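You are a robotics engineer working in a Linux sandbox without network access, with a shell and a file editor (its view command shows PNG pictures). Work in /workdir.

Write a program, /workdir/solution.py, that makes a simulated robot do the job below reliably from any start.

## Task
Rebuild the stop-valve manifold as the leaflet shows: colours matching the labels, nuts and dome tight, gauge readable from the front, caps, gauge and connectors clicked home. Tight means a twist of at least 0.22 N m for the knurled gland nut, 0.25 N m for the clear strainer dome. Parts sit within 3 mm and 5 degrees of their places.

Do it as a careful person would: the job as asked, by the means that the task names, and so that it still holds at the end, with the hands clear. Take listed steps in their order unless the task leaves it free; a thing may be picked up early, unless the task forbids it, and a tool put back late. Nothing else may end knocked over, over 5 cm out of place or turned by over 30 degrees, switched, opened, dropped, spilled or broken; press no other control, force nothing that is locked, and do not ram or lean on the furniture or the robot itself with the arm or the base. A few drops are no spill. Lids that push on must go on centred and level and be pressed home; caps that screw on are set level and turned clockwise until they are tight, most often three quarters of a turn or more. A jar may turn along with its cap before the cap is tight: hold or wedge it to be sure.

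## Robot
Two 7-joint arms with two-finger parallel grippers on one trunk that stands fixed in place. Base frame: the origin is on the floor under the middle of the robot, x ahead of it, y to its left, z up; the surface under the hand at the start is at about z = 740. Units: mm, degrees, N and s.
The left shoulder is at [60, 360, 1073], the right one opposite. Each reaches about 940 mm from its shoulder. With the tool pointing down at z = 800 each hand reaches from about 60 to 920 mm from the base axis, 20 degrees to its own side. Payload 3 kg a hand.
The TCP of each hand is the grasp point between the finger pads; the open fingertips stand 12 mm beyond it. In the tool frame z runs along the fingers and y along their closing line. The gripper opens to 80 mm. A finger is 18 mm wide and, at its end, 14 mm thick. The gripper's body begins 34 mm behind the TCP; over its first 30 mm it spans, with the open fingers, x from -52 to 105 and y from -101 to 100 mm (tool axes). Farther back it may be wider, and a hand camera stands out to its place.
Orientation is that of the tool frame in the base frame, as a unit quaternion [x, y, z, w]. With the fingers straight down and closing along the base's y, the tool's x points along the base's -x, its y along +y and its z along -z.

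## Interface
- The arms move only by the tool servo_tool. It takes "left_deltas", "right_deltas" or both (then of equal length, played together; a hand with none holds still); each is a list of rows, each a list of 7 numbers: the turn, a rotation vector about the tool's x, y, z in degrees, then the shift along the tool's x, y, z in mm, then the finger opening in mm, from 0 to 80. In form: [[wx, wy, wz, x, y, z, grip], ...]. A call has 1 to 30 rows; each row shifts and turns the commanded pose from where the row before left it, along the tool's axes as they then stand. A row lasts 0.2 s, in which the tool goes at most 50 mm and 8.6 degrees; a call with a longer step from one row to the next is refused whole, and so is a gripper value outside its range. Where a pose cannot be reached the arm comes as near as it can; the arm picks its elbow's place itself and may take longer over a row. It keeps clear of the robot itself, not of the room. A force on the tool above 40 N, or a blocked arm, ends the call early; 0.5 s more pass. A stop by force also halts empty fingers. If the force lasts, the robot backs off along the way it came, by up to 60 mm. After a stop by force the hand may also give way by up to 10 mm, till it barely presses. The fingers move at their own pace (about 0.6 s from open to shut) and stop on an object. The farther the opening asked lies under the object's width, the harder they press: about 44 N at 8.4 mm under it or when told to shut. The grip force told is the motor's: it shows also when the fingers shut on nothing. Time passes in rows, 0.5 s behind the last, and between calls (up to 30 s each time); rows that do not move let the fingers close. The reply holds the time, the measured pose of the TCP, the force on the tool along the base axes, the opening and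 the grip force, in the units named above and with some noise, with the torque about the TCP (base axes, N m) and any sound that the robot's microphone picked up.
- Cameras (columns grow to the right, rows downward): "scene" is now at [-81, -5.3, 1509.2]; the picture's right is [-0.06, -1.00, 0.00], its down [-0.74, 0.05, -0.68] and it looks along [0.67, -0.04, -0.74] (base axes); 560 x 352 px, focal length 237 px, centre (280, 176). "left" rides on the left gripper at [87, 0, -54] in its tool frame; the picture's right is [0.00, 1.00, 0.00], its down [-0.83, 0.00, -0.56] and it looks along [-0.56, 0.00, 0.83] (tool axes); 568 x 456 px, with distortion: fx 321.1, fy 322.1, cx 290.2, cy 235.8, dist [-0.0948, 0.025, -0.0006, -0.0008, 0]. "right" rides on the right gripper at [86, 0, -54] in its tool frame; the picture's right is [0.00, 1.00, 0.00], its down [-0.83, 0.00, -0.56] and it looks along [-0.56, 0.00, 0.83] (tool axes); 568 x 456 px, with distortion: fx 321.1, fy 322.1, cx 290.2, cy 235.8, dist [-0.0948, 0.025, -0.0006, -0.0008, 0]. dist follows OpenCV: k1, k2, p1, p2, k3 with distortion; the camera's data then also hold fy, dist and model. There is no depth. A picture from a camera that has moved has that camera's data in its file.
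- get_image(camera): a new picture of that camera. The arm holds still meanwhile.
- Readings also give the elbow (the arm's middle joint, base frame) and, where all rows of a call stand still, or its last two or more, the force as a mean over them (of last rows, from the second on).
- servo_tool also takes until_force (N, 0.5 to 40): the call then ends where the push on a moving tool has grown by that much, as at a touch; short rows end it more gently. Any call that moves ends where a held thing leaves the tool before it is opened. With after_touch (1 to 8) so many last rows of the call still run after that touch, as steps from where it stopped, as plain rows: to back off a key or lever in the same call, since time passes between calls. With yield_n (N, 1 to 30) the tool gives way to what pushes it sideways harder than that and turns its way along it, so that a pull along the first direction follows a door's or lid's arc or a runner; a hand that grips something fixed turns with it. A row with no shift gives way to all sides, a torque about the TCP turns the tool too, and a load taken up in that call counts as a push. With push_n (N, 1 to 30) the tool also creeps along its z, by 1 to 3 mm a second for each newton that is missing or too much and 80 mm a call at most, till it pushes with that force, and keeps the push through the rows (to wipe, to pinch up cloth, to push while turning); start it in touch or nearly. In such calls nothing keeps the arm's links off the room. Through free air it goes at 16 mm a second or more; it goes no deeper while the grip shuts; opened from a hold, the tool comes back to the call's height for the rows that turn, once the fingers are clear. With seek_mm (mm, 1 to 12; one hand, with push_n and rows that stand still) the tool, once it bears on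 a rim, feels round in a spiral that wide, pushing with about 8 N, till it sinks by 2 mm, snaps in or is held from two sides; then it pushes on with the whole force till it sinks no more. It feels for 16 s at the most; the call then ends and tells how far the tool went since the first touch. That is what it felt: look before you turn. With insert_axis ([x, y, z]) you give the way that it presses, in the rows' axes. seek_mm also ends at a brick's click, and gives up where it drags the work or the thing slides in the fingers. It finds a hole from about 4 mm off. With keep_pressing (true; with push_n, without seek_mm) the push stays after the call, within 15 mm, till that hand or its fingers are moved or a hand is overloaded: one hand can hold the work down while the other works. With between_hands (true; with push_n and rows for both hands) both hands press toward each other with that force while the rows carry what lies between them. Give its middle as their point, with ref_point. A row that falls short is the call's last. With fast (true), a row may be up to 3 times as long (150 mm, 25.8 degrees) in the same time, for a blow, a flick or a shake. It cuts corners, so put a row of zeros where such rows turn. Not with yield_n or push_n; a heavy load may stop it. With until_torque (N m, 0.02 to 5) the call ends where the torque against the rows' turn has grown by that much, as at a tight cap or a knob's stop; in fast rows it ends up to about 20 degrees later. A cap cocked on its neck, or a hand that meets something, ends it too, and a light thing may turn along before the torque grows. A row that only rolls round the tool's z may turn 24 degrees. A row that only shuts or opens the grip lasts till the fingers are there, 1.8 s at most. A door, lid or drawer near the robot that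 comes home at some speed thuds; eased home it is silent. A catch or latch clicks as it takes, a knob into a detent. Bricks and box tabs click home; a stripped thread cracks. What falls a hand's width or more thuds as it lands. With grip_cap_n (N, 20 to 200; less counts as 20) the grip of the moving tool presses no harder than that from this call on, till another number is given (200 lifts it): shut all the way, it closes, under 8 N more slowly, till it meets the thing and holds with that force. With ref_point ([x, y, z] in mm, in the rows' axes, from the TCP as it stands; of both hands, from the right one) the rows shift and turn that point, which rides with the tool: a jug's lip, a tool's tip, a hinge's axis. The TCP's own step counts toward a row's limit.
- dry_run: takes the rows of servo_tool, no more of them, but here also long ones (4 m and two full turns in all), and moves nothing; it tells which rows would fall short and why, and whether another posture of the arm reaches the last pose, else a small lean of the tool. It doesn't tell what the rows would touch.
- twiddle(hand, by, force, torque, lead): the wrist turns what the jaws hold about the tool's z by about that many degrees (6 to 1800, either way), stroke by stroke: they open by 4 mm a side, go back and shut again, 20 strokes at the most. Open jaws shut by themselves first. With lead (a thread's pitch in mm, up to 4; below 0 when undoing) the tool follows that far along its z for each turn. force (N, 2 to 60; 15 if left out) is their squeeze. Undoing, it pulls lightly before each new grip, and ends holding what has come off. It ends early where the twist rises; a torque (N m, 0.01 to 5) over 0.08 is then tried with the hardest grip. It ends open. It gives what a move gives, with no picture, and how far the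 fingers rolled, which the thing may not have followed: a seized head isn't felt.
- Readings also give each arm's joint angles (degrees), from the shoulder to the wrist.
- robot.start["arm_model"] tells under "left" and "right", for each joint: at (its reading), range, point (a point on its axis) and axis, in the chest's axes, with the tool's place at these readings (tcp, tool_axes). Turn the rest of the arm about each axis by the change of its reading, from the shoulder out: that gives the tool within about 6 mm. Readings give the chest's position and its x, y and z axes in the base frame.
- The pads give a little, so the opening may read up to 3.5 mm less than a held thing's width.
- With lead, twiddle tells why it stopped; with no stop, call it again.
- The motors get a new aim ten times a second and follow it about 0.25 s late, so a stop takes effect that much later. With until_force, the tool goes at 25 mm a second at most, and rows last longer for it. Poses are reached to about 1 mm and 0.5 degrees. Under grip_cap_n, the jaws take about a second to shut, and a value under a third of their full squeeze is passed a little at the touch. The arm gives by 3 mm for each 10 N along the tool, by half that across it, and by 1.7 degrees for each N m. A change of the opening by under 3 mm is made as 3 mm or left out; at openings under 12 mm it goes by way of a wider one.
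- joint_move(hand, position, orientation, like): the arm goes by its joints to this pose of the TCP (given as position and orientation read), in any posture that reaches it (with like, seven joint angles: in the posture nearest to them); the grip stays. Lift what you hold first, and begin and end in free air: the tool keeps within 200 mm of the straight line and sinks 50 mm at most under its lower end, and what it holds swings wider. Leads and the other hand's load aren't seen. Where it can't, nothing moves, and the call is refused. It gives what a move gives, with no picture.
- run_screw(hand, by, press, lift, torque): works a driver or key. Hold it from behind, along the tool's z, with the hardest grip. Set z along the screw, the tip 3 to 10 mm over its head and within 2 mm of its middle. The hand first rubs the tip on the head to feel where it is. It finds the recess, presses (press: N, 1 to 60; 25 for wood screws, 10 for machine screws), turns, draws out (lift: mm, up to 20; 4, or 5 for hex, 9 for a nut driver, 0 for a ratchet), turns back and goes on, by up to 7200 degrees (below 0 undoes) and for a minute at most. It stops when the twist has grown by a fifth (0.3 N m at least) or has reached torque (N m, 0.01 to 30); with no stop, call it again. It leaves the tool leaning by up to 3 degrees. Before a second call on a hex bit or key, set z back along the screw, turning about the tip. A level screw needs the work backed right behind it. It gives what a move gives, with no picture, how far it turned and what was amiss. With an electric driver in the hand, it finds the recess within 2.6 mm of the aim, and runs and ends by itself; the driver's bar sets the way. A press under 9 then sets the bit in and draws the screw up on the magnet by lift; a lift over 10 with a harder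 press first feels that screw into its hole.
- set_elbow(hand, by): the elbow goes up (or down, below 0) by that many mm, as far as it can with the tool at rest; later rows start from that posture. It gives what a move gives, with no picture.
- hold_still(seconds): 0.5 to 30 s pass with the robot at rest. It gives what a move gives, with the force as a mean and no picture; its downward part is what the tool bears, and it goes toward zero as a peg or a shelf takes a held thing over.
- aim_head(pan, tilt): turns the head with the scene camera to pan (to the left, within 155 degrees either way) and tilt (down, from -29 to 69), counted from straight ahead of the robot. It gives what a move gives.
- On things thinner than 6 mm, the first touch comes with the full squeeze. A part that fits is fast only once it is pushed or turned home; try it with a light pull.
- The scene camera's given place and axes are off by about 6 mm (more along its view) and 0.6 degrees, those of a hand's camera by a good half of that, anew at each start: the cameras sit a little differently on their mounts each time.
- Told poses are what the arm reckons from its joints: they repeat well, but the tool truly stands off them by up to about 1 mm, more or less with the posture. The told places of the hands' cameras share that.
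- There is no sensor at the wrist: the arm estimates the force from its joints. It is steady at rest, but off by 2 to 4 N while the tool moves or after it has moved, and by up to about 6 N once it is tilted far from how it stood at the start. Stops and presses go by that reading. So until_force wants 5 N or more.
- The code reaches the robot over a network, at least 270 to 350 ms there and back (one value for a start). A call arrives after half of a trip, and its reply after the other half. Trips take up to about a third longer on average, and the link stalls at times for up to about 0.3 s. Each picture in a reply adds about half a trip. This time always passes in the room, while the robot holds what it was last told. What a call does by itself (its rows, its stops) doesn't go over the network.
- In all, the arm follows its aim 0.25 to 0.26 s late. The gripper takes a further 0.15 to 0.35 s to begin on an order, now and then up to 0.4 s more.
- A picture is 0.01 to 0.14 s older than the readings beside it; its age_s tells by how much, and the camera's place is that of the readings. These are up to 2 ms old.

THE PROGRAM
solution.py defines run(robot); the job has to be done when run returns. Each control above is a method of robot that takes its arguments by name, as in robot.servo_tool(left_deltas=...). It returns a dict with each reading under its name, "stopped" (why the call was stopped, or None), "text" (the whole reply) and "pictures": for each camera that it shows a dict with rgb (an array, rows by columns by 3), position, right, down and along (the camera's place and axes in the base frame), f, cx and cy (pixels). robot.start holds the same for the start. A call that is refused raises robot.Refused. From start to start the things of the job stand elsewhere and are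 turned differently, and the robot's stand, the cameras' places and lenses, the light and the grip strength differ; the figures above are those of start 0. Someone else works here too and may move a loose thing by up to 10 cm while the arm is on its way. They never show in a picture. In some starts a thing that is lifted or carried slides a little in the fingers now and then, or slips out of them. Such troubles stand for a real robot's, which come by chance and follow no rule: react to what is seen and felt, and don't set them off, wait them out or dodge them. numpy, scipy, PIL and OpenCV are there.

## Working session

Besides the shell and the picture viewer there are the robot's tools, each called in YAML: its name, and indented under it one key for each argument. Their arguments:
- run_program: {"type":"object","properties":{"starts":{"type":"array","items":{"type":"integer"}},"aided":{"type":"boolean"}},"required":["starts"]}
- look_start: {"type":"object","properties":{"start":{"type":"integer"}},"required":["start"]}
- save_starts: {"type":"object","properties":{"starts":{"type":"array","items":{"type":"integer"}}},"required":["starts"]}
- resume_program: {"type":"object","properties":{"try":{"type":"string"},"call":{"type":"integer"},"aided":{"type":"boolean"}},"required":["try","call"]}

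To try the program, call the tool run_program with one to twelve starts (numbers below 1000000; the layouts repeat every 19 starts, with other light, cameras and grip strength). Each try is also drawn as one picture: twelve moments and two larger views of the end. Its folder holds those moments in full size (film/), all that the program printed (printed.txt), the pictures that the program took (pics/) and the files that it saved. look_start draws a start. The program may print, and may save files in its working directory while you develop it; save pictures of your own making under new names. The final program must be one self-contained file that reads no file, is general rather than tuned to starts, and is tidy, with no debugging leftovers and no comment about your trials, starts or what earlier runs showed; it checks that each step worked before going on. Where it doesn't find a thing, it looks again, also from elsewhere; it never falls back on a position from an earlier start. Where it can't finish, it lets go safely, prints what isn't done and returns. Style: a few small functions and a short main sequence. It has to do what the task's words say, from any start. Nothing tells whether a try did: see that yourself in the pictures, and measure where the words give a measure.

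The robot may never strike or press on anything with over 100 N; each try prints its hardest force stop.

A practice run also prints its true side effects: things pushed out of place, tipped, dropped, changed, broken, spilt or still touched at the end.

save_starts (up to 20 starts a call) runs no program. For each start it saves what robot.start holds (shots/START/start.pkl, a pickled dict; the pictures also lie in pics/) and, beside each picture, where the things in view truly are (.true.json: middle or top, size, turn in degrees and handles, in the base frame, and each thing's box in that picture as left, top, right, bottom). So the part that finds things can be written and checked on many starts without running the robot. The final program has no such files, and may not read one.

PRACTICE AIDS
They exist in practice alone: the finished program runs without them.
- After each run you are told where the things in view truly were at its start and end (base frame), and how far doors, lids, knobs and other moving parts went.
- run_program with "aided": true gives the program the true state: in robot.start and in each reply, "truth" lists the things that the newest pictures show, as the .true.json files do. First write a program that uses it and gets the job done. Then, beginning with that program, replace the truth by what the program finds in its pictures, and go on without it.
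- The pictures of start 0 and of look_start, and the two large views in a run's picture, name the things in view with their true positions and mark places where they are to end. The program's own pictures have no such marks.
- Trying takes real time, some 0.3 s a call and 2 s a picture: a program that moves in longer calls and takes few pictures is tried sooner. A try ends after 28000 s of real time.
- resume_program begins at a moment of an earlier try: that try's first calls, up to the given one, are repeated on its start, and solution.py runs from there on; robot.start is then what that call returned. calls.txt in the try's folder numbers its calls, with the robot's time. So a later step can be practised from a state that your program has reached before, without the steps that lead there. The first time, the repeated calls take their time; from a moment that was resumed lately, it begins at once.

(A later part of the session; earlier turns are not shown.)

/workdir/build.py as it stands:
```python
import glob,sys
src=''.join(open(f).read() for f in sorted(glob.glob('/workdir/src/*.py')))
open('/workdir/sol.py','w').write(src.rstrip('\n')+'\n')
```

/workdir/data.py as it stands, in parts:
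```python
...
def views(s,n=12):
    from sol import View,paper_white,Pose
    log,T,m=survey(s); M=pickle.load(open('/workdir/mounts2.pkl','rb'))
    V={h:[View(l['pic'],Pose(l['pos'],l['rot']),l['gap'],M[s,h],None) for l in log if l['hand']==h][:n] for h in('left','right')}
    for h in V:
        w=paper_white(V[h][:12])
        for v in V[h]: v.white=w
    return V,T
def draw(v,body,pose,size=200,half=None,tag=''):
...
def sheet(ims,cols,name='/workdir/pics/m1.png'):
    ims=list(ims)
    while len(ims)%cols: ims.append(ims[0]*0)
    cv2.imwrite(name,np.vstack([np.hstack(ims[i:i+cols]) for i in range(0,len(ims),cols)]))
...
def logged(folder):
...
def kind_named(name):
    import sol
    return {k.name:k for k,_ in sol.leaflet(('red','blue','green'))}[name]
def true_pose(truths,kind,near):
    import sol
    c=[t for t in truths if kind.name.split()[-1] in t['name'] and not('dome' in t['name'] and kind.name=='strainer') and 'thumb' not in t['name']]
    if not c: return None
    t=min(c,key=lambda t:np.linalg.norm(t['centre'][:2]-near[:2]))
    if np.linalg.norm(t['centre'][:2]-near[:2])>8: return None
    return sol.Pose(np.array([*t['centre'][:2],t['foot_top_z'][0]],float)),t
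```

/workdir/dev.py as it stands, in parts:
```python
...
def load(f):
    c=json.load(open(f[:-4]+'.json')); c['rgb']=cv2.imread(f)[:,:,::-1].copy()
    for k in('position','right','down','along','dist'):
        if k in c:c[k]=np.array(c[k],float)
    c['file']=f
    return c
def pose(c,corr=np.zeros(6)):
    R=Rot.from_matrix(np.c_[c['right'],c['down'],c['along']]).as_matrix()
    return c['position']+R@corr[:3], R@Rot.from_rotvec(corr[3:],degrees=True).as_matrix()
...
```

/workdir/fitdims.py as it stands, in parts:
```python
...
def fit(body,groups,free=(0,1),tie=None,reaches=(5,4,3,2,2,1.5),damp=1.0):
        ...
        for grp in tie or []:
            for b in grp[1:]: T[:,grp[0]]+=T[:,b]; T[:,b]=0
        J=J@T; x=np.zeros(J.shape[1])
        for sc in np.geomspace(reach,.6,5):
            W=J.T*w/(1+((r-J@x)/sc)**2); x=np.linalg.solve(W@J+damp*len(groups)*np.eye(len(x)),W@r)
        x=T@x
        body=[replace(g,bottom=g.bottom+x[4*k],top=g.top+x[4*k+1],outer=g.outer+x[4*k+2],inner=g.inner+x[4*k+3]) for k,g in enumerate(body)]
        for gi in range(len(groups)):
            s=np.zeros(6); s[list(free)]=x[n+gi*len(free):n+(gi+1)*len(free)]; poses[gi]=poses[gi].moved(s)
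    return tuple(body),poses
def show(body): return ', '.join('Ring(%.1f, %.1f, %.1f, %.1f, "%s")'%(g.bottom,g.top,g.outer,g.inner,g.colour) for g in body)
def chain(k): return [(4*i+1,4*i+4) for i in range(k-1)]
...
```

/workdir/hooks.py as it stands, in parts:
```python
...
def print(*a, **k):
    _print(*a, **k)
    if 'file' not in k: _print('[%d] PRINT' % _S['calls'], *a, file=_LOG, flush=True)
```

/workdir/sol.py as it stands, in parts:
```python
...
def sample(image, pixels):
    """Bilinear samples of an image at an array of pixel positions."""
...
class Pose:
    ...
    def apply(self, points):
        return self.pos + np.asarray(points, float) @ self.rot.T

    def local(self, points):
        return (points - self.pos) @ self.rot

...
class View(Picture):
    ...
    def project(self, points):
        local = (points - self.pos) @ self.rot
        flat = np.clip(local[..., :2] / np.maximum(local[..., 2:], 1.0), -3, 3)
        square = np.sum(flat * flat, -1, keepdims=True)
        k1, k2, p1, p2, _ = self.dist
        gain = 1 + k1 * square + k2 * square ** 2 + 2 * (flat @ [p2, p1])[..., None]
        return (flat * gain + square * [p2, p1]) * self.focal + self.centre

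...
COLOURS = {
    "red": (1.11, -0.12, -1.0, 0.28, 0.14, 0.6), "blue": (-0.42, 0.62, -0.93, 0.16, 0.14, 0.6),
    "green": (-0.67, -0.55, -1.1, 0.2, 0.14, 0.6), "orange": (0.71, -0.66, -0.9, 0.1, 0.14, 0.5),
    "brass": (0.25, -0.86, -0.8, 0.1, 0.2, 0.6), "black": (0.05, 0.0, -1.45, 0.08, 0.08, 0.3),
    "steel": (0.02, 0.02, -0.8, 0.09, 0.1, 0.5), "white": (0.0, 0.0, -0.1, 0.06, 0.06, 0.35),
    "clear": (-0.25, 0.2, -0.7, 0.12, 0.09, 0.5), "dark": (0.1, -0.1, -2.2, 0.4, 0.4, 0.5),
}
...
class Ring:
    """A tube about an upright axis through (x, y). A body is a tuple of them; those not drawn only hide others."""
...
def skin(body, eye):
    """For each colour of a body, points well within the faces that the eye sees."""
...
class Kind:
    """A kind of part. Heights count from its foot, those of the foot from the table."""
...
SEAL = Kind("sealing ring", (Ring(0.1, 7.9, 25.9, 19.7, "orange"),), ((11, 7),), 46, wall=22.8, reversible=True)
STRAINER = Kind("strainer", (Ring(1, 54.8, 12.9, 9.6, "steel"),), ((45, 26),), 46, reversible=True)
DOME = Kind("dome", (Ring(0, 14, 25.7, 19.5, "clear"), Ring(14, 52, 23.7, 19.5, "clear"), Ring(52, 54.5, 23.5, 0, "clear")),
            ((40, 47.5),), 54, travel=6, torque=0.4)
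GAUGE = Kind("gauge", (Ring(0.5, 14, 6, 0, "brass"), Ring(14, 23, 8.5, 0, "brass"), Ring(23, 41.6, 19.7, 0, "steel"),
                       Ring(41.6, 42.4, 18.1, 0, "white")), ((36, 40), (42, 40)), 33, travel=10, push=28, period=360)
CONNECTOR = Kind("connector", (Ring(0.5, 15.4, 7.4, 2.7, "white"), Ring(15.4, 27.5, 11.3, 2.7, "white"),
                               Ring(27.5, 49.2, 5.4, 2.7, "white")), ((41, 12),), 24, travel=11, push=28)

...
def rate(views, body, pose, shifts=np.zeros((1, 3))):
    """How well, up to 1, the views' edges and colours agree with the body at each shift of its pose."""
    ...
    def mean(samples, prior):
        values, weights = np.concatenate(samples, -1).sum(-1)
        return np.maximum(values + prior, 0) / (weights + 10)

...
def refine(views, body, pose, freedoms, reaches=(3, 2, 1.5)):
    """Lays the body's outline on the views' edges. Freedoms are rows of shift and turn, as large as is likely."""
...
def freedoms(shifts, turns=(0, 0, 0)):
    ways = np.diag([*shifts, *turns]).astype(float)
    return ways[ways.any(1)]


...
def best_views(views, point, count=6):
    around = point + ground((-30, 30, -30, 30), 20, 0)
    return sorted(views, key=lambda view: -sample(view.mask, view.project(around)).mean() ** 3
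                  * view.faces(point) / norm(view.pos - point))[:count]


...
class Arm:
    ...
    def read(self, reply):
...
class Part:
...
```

View /workdir/pics/m1.png

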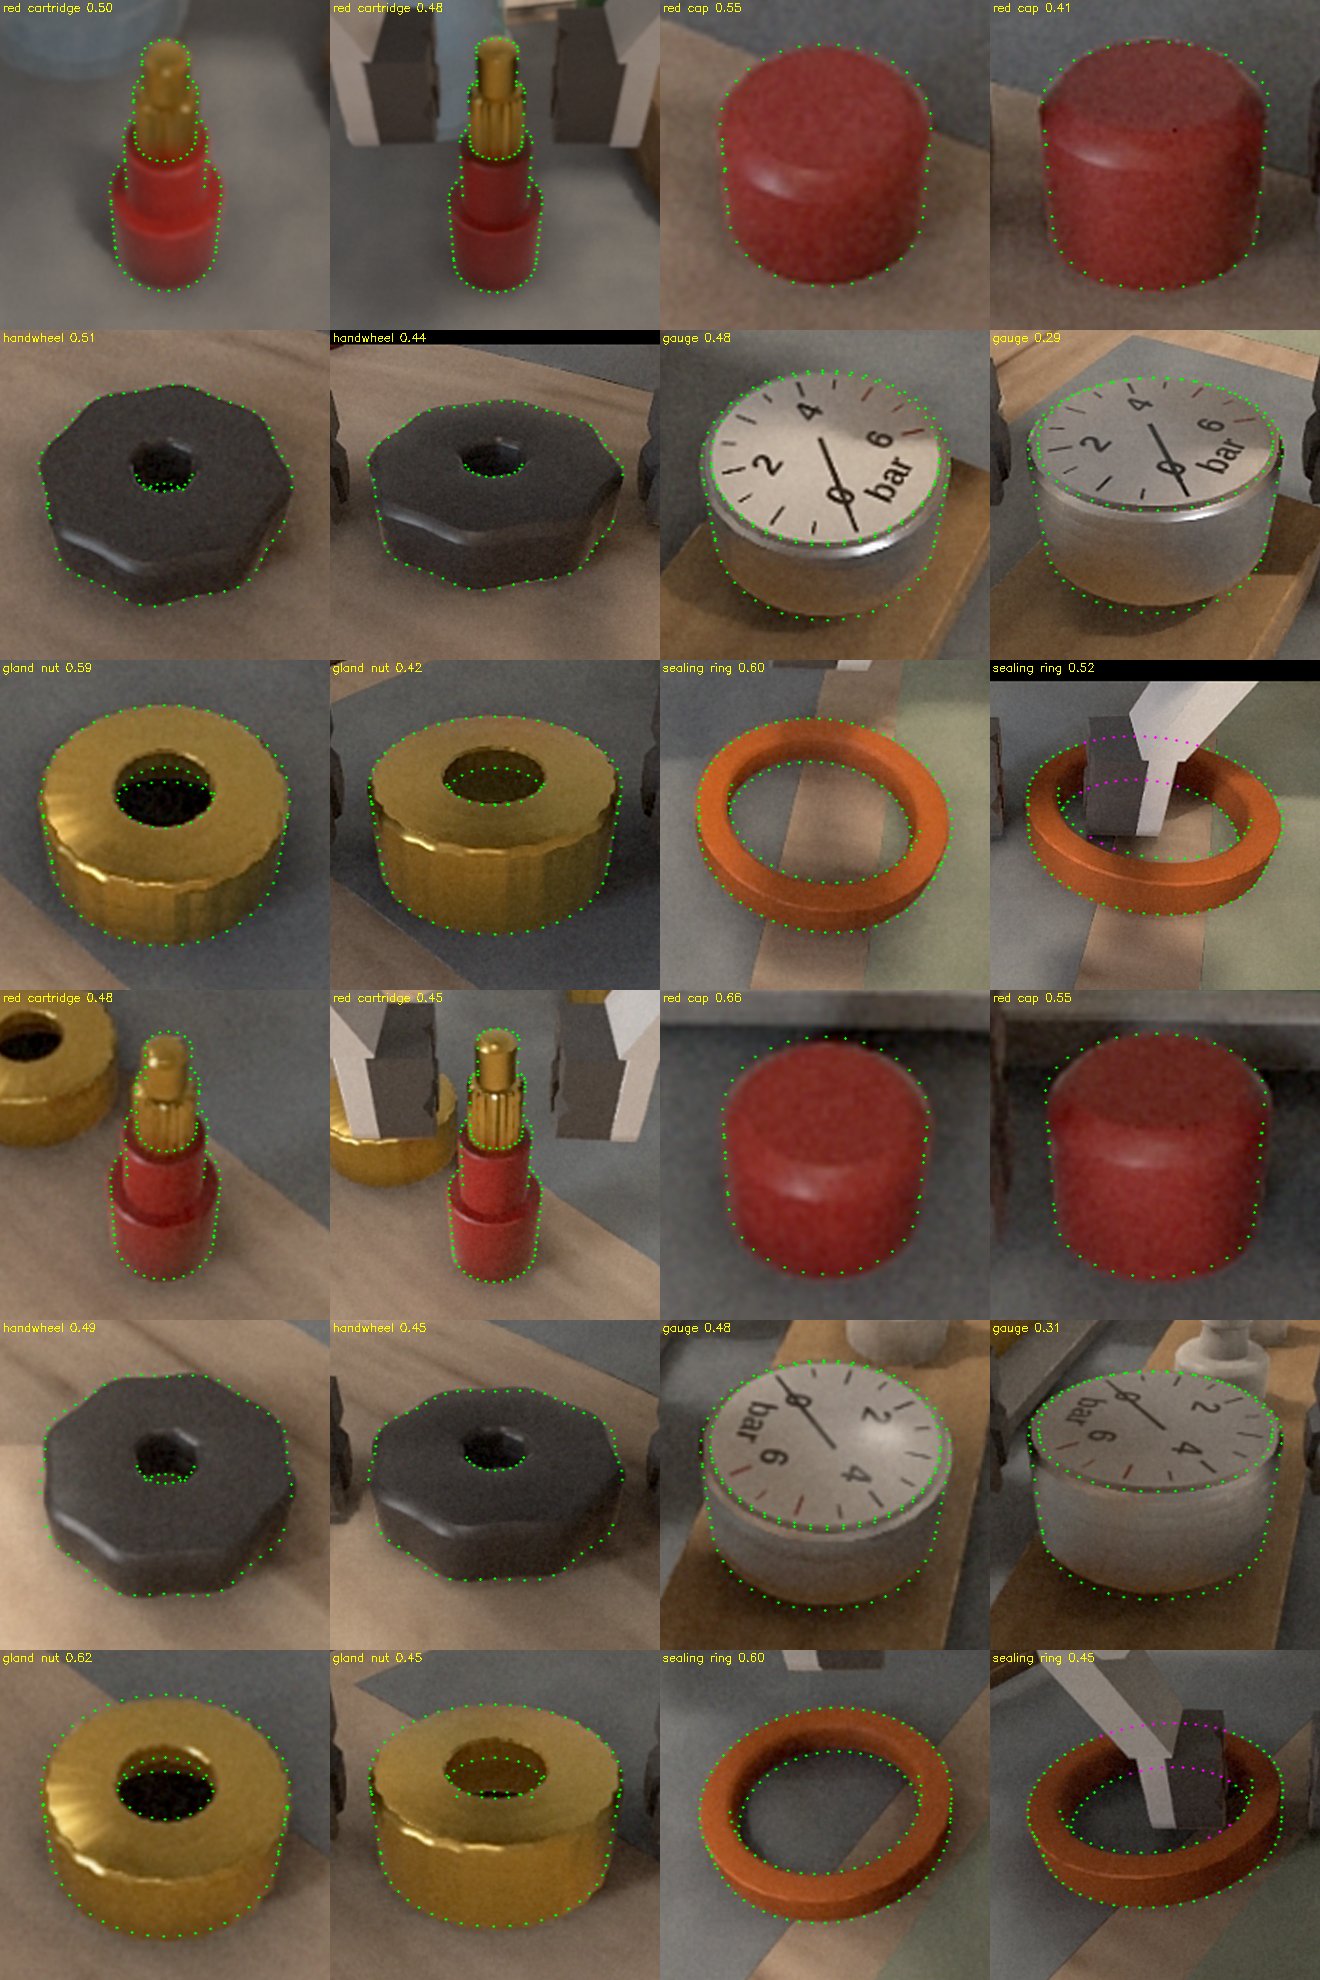

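```bash
cd /workdir && sed -i 's/poses\[gi\]=poses\[gi\].moved(s)/poses[gi]=poses[gi].moved(s,np.zeros(3))/' fitdims.py && cat > m2.py <<'X'
from fitdims import *
import data
sol.COLOURS['sheen']=sol.COLOURS['clear']
G={}
for f in ('016_start4','016_start13','016_start7'):
    L,get=data.logged(f)
    for e in L['events']:
        if e['what']=='observe' and len(e['views'])==3 and e['kind'] in('strainer','dome','connector','gauge'):
            z=747 if e['kind'] in('connector','gauge') else 740
            G.setdefault(e['kind'],[]).append(([get(i) for i in e['views']],Pose(np.r_[e['pose'][0][:2],z])))
ims=[]
hide=Ring(-1, 14, 40, 0, "brass", drawn=False)
for name,b,tie in (('strainer',(Ring(1,55.5,12.8,9.2,'steel'),),None),
   ('dome',(Ring(0.5,13.6,25.7,23.5,'clear'),Ring(13.7,14,25.7,23.5,'sheen'),Ring(14.05,54.0,23.5,0,'clear'),Ring(54.2,54.5,19,0,'sheen')),[(4,5),(12,13)]),
   ('connector',(Ring(15.4,27.5,11.3,2.7,'white'),Ring(27.5,38,5.0,2.7,'white'),Ring(38,48.8,5.4,2.7,'white'),hide),chain(3)),
   ('gauge',(Ring(24,41.6,19.7,0,'steel'),Ring(41.6,42.4,18.1,0,'white'),hide),None)):
    B,Q=fit(b,G[name],tie=tie)
    print(name,show(B))
    for (vs,P),q in zip(G[name],Q):
        R=refine(vs,B,q,freedoms((8,8,3))); print('  ',(q.pos-P.pos).round(1),(R.pos-q.pos).round(1),[round(rate([v],B,q)[0],2) for v in vs])
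    ims+=[draw(v,B,q,300,tag=name) for (vs,_),q in zip(G[name][:2],Q) for v in vs[1:]]
sheet(ims,4)
X
python3 m2.py
```

```text
strainer Ring(8.8, 56.1, 12.4, 8.2, "steel")
   [-3.2  1.8  0. ] [-0.1  0.1  0.2] [np.float64(0.38), np.float64(0.29), np.float64(0.32)]
   [-2.3  2.2  0. ] [-0.1  0.1  0.1] [np.float64(0.3), np.float64(0.34), np.float64(0.45)]
   [-3.1  1.9  0. ] [-0.  0.  0.] [np.float64(0.36), np.float64(0.41), np.float64(0.37)]
dome Ring(0.6, 16.1, 25.7, 23.5, "clear"), Ring(16.0, 16.3, 25.8, 23.5, "sheen"), Ring(16.0, 52.2, 23.5, 0.0, "clear"), Ring(54.2, 54.5, 21.7, 0.0, "sheen")
   [-0.6 -0.   0. ] [-0.  0.  0.] [np.float64(0.49), np.float64(0.54), np.float64(0.5)]
   [-0.6  0.   0. ] [-0.1  0.   0.1] [np.float64(0.41), np.float64(0.42), np.float64(0.43)]
   [-0.2  0.1  0. ] [ 0.3  0.  -0.5] [np.float64(0.34), np.float64(0.45), np.float64(0.43)]
connector Ring(14.5, 26.8, 11.4, 2.7, "white"), Ring(26.8, 36.6, 6.0, 2.7, "white"), Ring(36.6, 48.7, 5.4, 2.7, "white"), Ring(-1.0, 14.0, 40.0, 0.0, "brass")
   [ 0.3 -0.1  0. ] [-0.   0.   0.1] [np.float64(0.39), np.float64(0.38), np.float64(0.21)]
   [-0.  0.  0.] [ 0.3 -0.  -0.2] [np.float64(0.3), np.float64(0.33), np.float64(0.18)]
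   [ 0.3 -0.1  0. ] [ 0.  -0.  -0.1] [np.float64(0.47), np.float64(0.32), np.float64(0.21)]
   [-0.2  0.3  0. ] [ 0.  -0.   0.1] [np.float64(0.53), np.float64(0.29), np.float64(0.14)]
   [ 0.1 -0.   0. ] [ 0.2 -0.  -0.2] [np.float64(0.4), np.float64(0.59), np.float64(0.3)]
   [-0.3  0.2  0. ] [ 0.1 -0.1  0.1] [np.float64(0.56), np.float64(0.37), np.float64(0.21)]
   [-0.2  0.1  0. ] [-0.  0. -0.] [np.float64(0.53), np.float64(0.36), np.float64(0.21)]
   [-0.5  0.3  0. ] [ 0.3 -0.2  0.3] [np.float64(0.57), np.float64(0.36), np.float64(0.23)]
gauge Ring(22.9, 42.0, 18.6, 0.0, "steel"), Ring(42.3, 42.3, 18.3, 0.0, "white"), Ring(-1.0, 14.0, 40.0, 0.0, "brass")
   [-0.2  0.2  0. ] [ 0.1 -0.1 -0.2] [np.float64(0.59), np.float64(0.52), np.float64(0.36)]
   [-0.3 -0.5  0. ] [ 0.  -0.2  0.1] [np.float64(0.53), np.float64(0.54), np.float64(0.4)]
   [ 0.3 -0.5  0. ] [-0.1  0.1 -0.2] [np.float64(0.61), np.float64(0.58), np.float64(0.45)]
```

View /workdir/pics/m1.png

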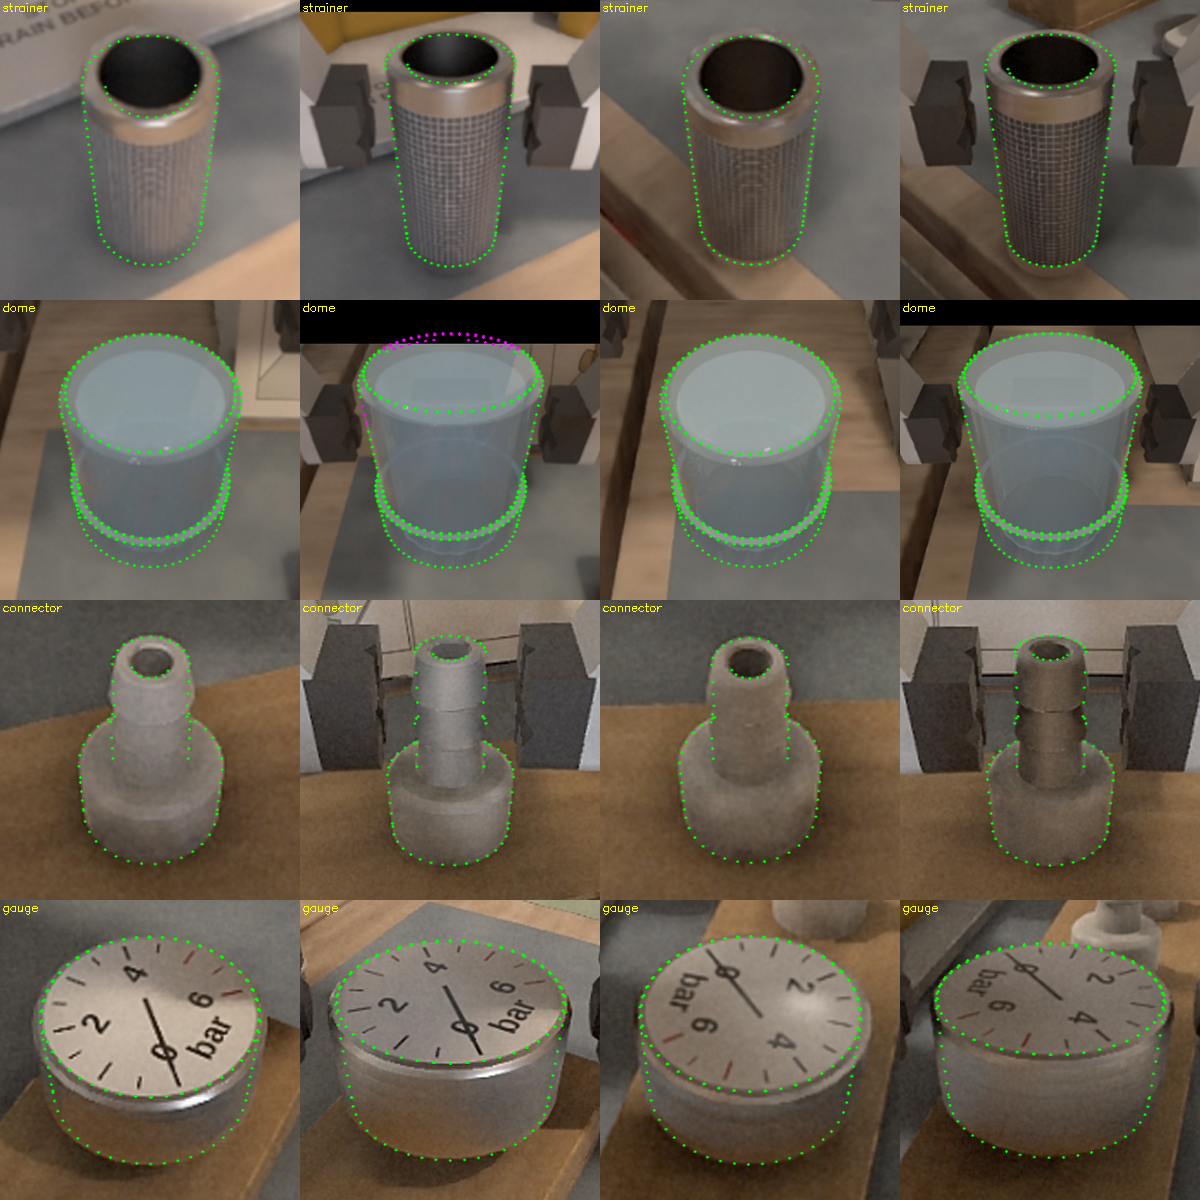

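```bash
cd /workdir && cat > m2.py <<'X'
from fitdims import *
import data
sol.COLOURS['sheen']=sol.COLOURS['clear']
G={}
for f in ('016_start4','016_start13','016_start7'):
    L,get=data.logged(f)
    for e in L['events']:
        if e['what']=='observe' and len(e['views'])==3 and e['kind'] in('strainer','dome','connector','gauge'):
            z=747 if e['kind'] in('connector','gauge') else 740
            V=[get(i) for i in e['views']]
            r=data.true_pose(sum((v['truth'] for v in L['views'][:e['views'][-1]+1]),[]),data.kind_named(e['kind']),e['pose'][0])
            G.setdefault(e['kind'],[]).append((V,Pose(np.r_[(r[0].pos if r else e['pose'][0])[:2],z])))
ims=[]
hide=Ring(-1, 14, 40, 0, "brass", drawn=False)
for name,b,tie in (('strainer',(Ring(0.8,55.2,12.7,0,'steel'),Ring(55.3,55.5,8.8,0,'dark')),[(4,5)]),
   ('dome',(Ring(0.6,15.9,25.7,23.5,'clear'),Ring(16,16.3,25.7,23.6,'sheen'),Ring(52,52.3,19.3,0,'sheen'),Ring(16.4,54.5,23.5,23.3,'clear')),[(1,4,5,12),(8,9),(14,15)]),
   ):
    B,Q=fit(b,G[name],tie=tie,free=(),reaches=(3,2.5,2,2,1.5,1.5))
    print(name,show(B))
    for (vs,P),q in zip(G[name],Q):
        R=refine(vs,B,q,freedoms((8,8,3))); print('  ',(q.pos-P.pos).round(1),(R.pos-q.pos).round(1),[float(round(rate([v],B,R)[0],2)) for v in vs])
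    ims+=[draw(v,B,q,300,tag=name) for (vs,_),q in zip(G[name],Q) for v in vs[1:]]
sheet(ims,4)
X
python3 m2.py
```

```text
strainer Ring(0.8, 53.0, 12.7, 0.0, "steel"), Ring(55.9, 56.1, 9.7, 0.0, "dark")
   [0. 0. 0.] [-0.6  0.1  0.4] [0.47, 0.47, 0.39]
   [0. 0. 0.] [-0.1  0.8  0.4] [0.42, 0.49, 0.43]
   [0. 0. 0.] [-0.1  1.6  0.1] [0.46, 0.5, 0.38]
dome Ring(0.8, 16.1, 25.6, 23.6, "clear"), Ring(16.2, 16.5, 25.7, 23.6, "sheen"), Ring(50.0, 50.3, 19.6, 0.0, "sheen"), Ring(16.6, 52.6, 23.7, 23.5, "clear")
   [0. 0. 0.] [ 0.   0.4 -0.1] [0.37, 0.46, 0.5]
   [0. 0. 0.] [ 0.1  0.3 -0.1] [0.31, 0.34, 0.43]
   [0. 0. 0.] [ 0.5  1.6 -0.4] [0.29, 0.39, 0.36]
```

View /workdir/pics/m1.png

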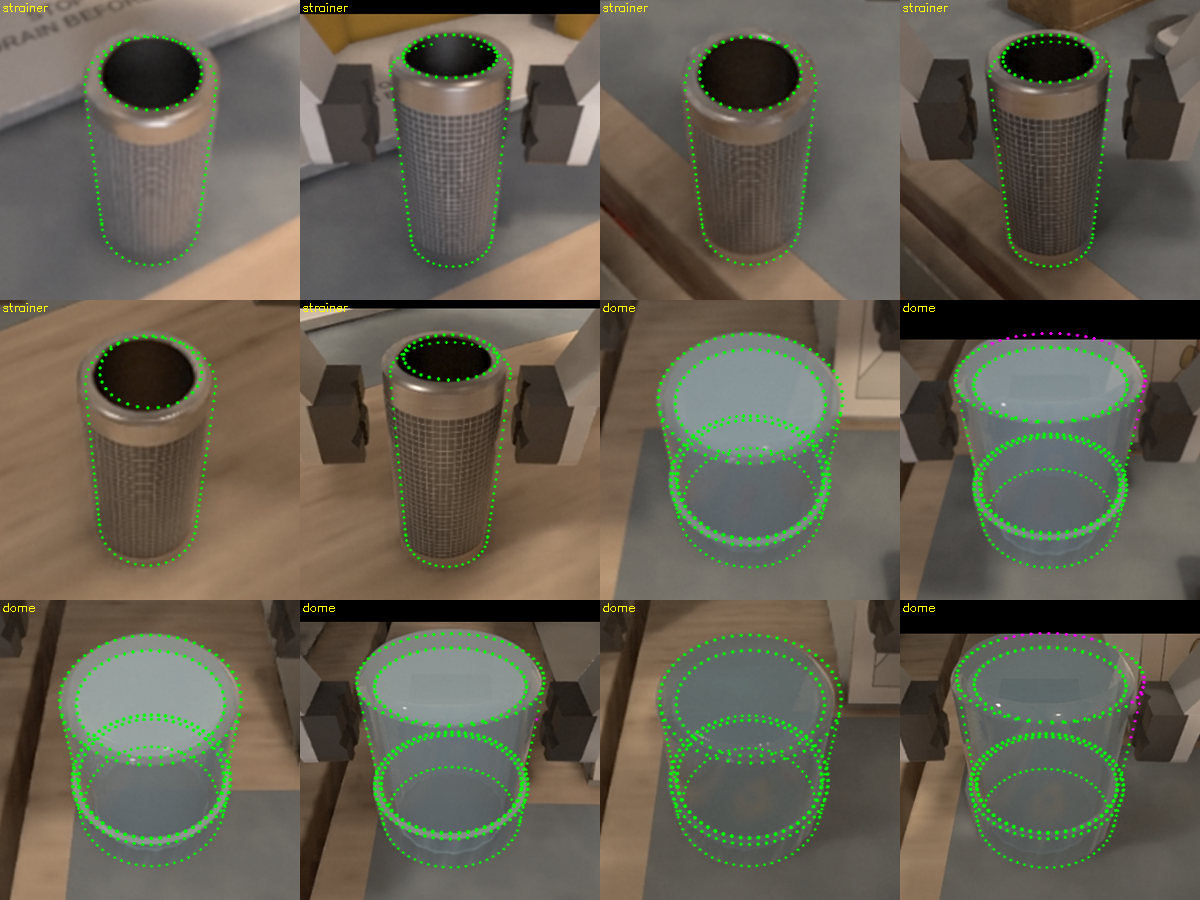

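```bash
cd /workdir && python3 - <<'X'
s=open('src/c_shapes.py').read()
s=s.replace('''STRAINER = Kind("strainer", (Ring(1, 54.8, 12.9, 9.6, "steel"),), ((45, 26),), 46, reversible=True)
DOME = Kind("dome", (Ring(0, 14, 25.7, 19.5, "clear"), Ring(14, 52, 23.7, 19.5, "clear"), Ring(52, 54.5, 23.5, 0, "clear")),
            ((40, 47.5),), 54, travel=6, torque=0.4)''','''STRAINER = Kind("strainer", (Ring(0, 0.2, 9.7, 0, "dark"), Ring(1, 55, 12.7, 0, "steel"), Ring(55.8, 56, 9.7, 0, "dark")),
                ((45, 26),), 46, reversible=True)
DOME = Kind("dome", (Ring(0.8, 16.1, 25.6, 23.6, "clear"), Ring(16.2, 16.5, 25.7, 23.6, "sheen"),
                     Ring(1, 49.5, 23.4, 0, "dark", drawn=False), Ring(50, 50.3, 19.6, 0, "sheen"),
                     Ring(16.6, 53, 23.7, 23.5, "clear")), ((40, 47.5),), 54, travel=6, torque=0.4)''')
s=s.replace('''"dark": (0.1, -0.1, -2.2, 0.4, 0.4, 0.5),''','''"sheen": (-0.25, 0.2, -0.7, 0.12, 0.09, 0.5),
    "dark": (0.1, -0.1, -2.2, 0.4, 0.4, 0.5),''')
s=s.replace('''Ring(0.5, 15.4, 7.4, 2.7, "white"), Ring(15.4, 27.5, 11.3, 2.7, "white"),
                               Ring(27.5, 49.2, 5.4, 2.7, "white"))''','''Ring(0.5, 14.7, 7.4, 2.7, "white"), Ring(14.7, 26.9, 11.4, 2.7, "white"),
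                               Ring(26.9, 48.8, 5.5, 2.7, "white"))''')
s=s.replace('Ring(23, 41.6, 19.7, 0, "steel")','Ring(24, 41.6, 19.7, 0, "steel")').replace('Ring(14, 23, 8.5','Ring(14, 24, 8.5')
open('src/c_shapes.py','w').write(s)
X
python3 build.py; cat > m3.py <<'X'
from sol import *
import data,pickle
np.set_printoptions(precision=2,suppress=True,linewidth=200)
S={}
def add(tag,kind,pose,v):
    for c,sp in skin(Part(kind,pose).visible,pose.local(v.pos)).items():
        px=v.project(pose.apply(sp)); ok=sample(v.mask,px)>.99
        if ok.sum()>3: S.setdefault((c,kind.name.split()[-1],tag),[]).append(sample(np.ascontiguousarray(np.moveaxis(v.shades,0,-1)),px)[ok])
for f in ('016_start4','016_start13','016_start7'):
    L,get=data.logged(f)
    for e in L['events']:
        if e['what']=='observe' and len(e['views'])==3:
            for n,i in enumerate(e['views']): add('close' if n==2 else 'mid',data.kind_named(e['kind']),Pose(*e['pose']),get(i))
for s in range(19):
    V,T=data.views(s); V=V['left']+V['right']; b=pickle.load(open('benches/%d.pkl'%s,'rb'))
    for p in b.loose:
        k=data.kind_named(p.kind.name); pose=Pose(np.r_[p.pose.pos[:2],747 if k in(GAUGE,CONNECTOR) else 740],p.pose.rot)
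        for v in best_views(V,p.middle,3): add('far',k,pose,v)
pickle.dump(S,open('shades.pkl','wb'))
for k in sorted(S):
    a=np.concatenate(S[k]); q=np.percentile(a,[10,50,90],axis=0); m,sp=np.reshape(COLOURS[k[0]],(2,3))
    print('%-8s %-10s %-5s'%k,q[1],(q[2]-q[0])/2.56,'like %.2f'%np.exp(-.5*(((a-m)/sp)**2).sum(1)).mean())
X
python3 m3.py
```

```text
black    handwheel  close [ 0.02  0.01 -1.55] [0.05 0.06 0.23] like 0.56
black    handwheel  far   [ 0.06 -0.01 -1.43] [0.04 0.05 0.2 ] like 0.64
black    handwheel  mid   [ 0.03  0.02 -1.44] [0.04 0.05 0.19] like 0.64
blue     cap        close [-0.28  0.57 -1.26] [0.11 0.09 0.22] like 0.44
blue     cap        far   [-0.33  0.59 -0.88] [0.08 0.07 0.2 ] like 0.67
blue     cap        mid   [-0.38  0.63 -0.84] [0.06 0.04 0.19] like 0.82
blue     cartridge  close [-0.21  0.51 -1.46] [0.29 0.38 0.24] like 0.23
blue     cartridge  far   [-0.26  0.52 -1.07] [0.23 0.22 0.28] like 0.37
blue     cartridge  mid   [-0.21  0.51 -1.22] [0.23 0.27 0.29] like 0.31
brass    cartridge  close [ 0.23 -0.88 -0.98] [0.07 0.21 0.28] like 0.52
brass    cartridge  far   [ 0.18 -0.55 -0.73] [0.05 0.18 0.22] like 0.28
brass    cartridge  mid   [ 0.22 -0.81 -0.82] [0.06 0.15 0.21] like 0.65
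brass    nut        close [ 0.21 -0.78 -0.92] [0.06 0.21 0.3 ] like 0.50
brass    nut        far   [ 0.22 -0.77 -0.73] [0.06 0.17 0.16] like 0.63
brass    nut        mid   [ 0.22 -0.83 -0.79] [0.05 0.12 0.3 ] like 0.69
clear    dome       close [-0.17  0.13 -0.69] [0.05 0.04 0.19] like 0.50
clear    dome       far   [-0.15  0.12 -0.73] [0.1  0.08 0.1 ] like 0.46
clear    dome       mid   [-0.15  0.11 -0.62] [0.07 0.06 0.22] like 0.38
dark     strainer   close [ 0.07 -0.04 -2.69] [0.09 0.09 0.66] like 0.47
dark     strainer   far   [ 0.12 -0.09 -1.62] [0.08 0.11 0.41] like 0.49
dark     strainer   mid   [ 0.18 -0.15 -1.95] [0.12 0.14 0.31] like 0.72
green    cap        close [-0.46 -0.44 -1.36] [0.13 0.13 0.31] like 0.28
green    cap        far   [-0.59 -0.45 -0.98] [0.13 0.08 0.19] like 0.54
green    cap        mid   [-0.63 -0.48 -1.12] [0.08 0.06 0.3 ] like 0.66
green    cartridge  close [-0.5  -0.67 -1.83] [0.38 0.23 0.29] like 0.14
green    cartridge  far   [-0.52 -0.52 -1.27] [0.27 0.15 0.36] like 0.35
green    cartridge  mid   [-0.51 -0.65 -1.62] [0.3  0.21 0.31] like 0.21
orange   ring       close [ 0.76 -0.75 -1.31] [0.04 0.11 0.3 ] like 0.42
orange   ring       far   [ 0.69 -0.62 -1.  ] [0.05 0.12 0.22] like 0.63
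orange   ring       mid   [ 0.74 -0.75 -0.9 ] [0.03 0.08 0.24] like 0.62
red      cap        close [ 0.93 -0.08 -1.39] [0.17 0.08 0.15] like 0.49
red      cap        far   [ 0.97 -0.05 -1.01] [0.16 0.05 0.2 ] like 0.63
red      cap        mid   [ 1.02 -0.08 -1.18] [0.08 0.06 0.11] like 0.74
red      cartridge  close [ 0.93 -0.14 -1.53] [0.32 0.27 0.37] like 0.31
red      cartridge  far   [ 0.91 -0.14 -1.16] [0.28 0.21 0.32] like 0.41
red      cartridge  mid   [ 0.91 -0.12 -1.21] [0.29 0.25 0.3 ] like 0.39
sheen    dome       close [-0.2   0.14 -0.39] [0.04 0.04 0.2 ] like 0.55
sheen    dome       far   [-0.21  0.15 -0.69] [0.05 0.04 0.06] like 0.71
sheen    dome       mid   [-0.19  0.13 -0.29] [0.05 0.04 0.27] like 0.49
steel    gauge      close [ 0.08 -0.05 -1.03] [0.08 0.13 0.23] like 0.47
steel    gauge      far   [ 0.13 -0.11 -1.04] [0.09 0.12 0.43] like 0.26
steel    gauge      mid   [ 0.14 -0.15 -1.05] [0.1  0.15 0.33] like 0.32
steel    strainer   close [ 0.05 -0.02 -1.21] [0.06 0.1  0.73] like 0.39
steel    strainer   far   [ 0.    0.03 -0.81] [0.05 0.06 0.42] like 0.62
steel    strainer   mid   [ 0.06 -0.04 -0.97] [0.09 0.1  0.56] like 0.45
white    connector  close [ 0.01 -0.03 -0.88] [0.05 0.08 0.25] like 0.09
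white    connector  far   [ 0.01 -0.   -0.33] [0.03 0.04 0.23] like 0.57
white    connector  mid   [-0.   -0.   -0.58] [0.03 0.05 0.29] like 0.36
white    gauge      close [ 0.01  0.01 -0.68] [0.03 0.04 0.2 ] like 0.24
white    gauge      far   [ 0.    0.02 -0.22] [0.02 0.02 0.17] like 0.77
white    gauge      mid   [-0.    0.02 -0.23] [0.02 0.02 0.22] like 0.70
```

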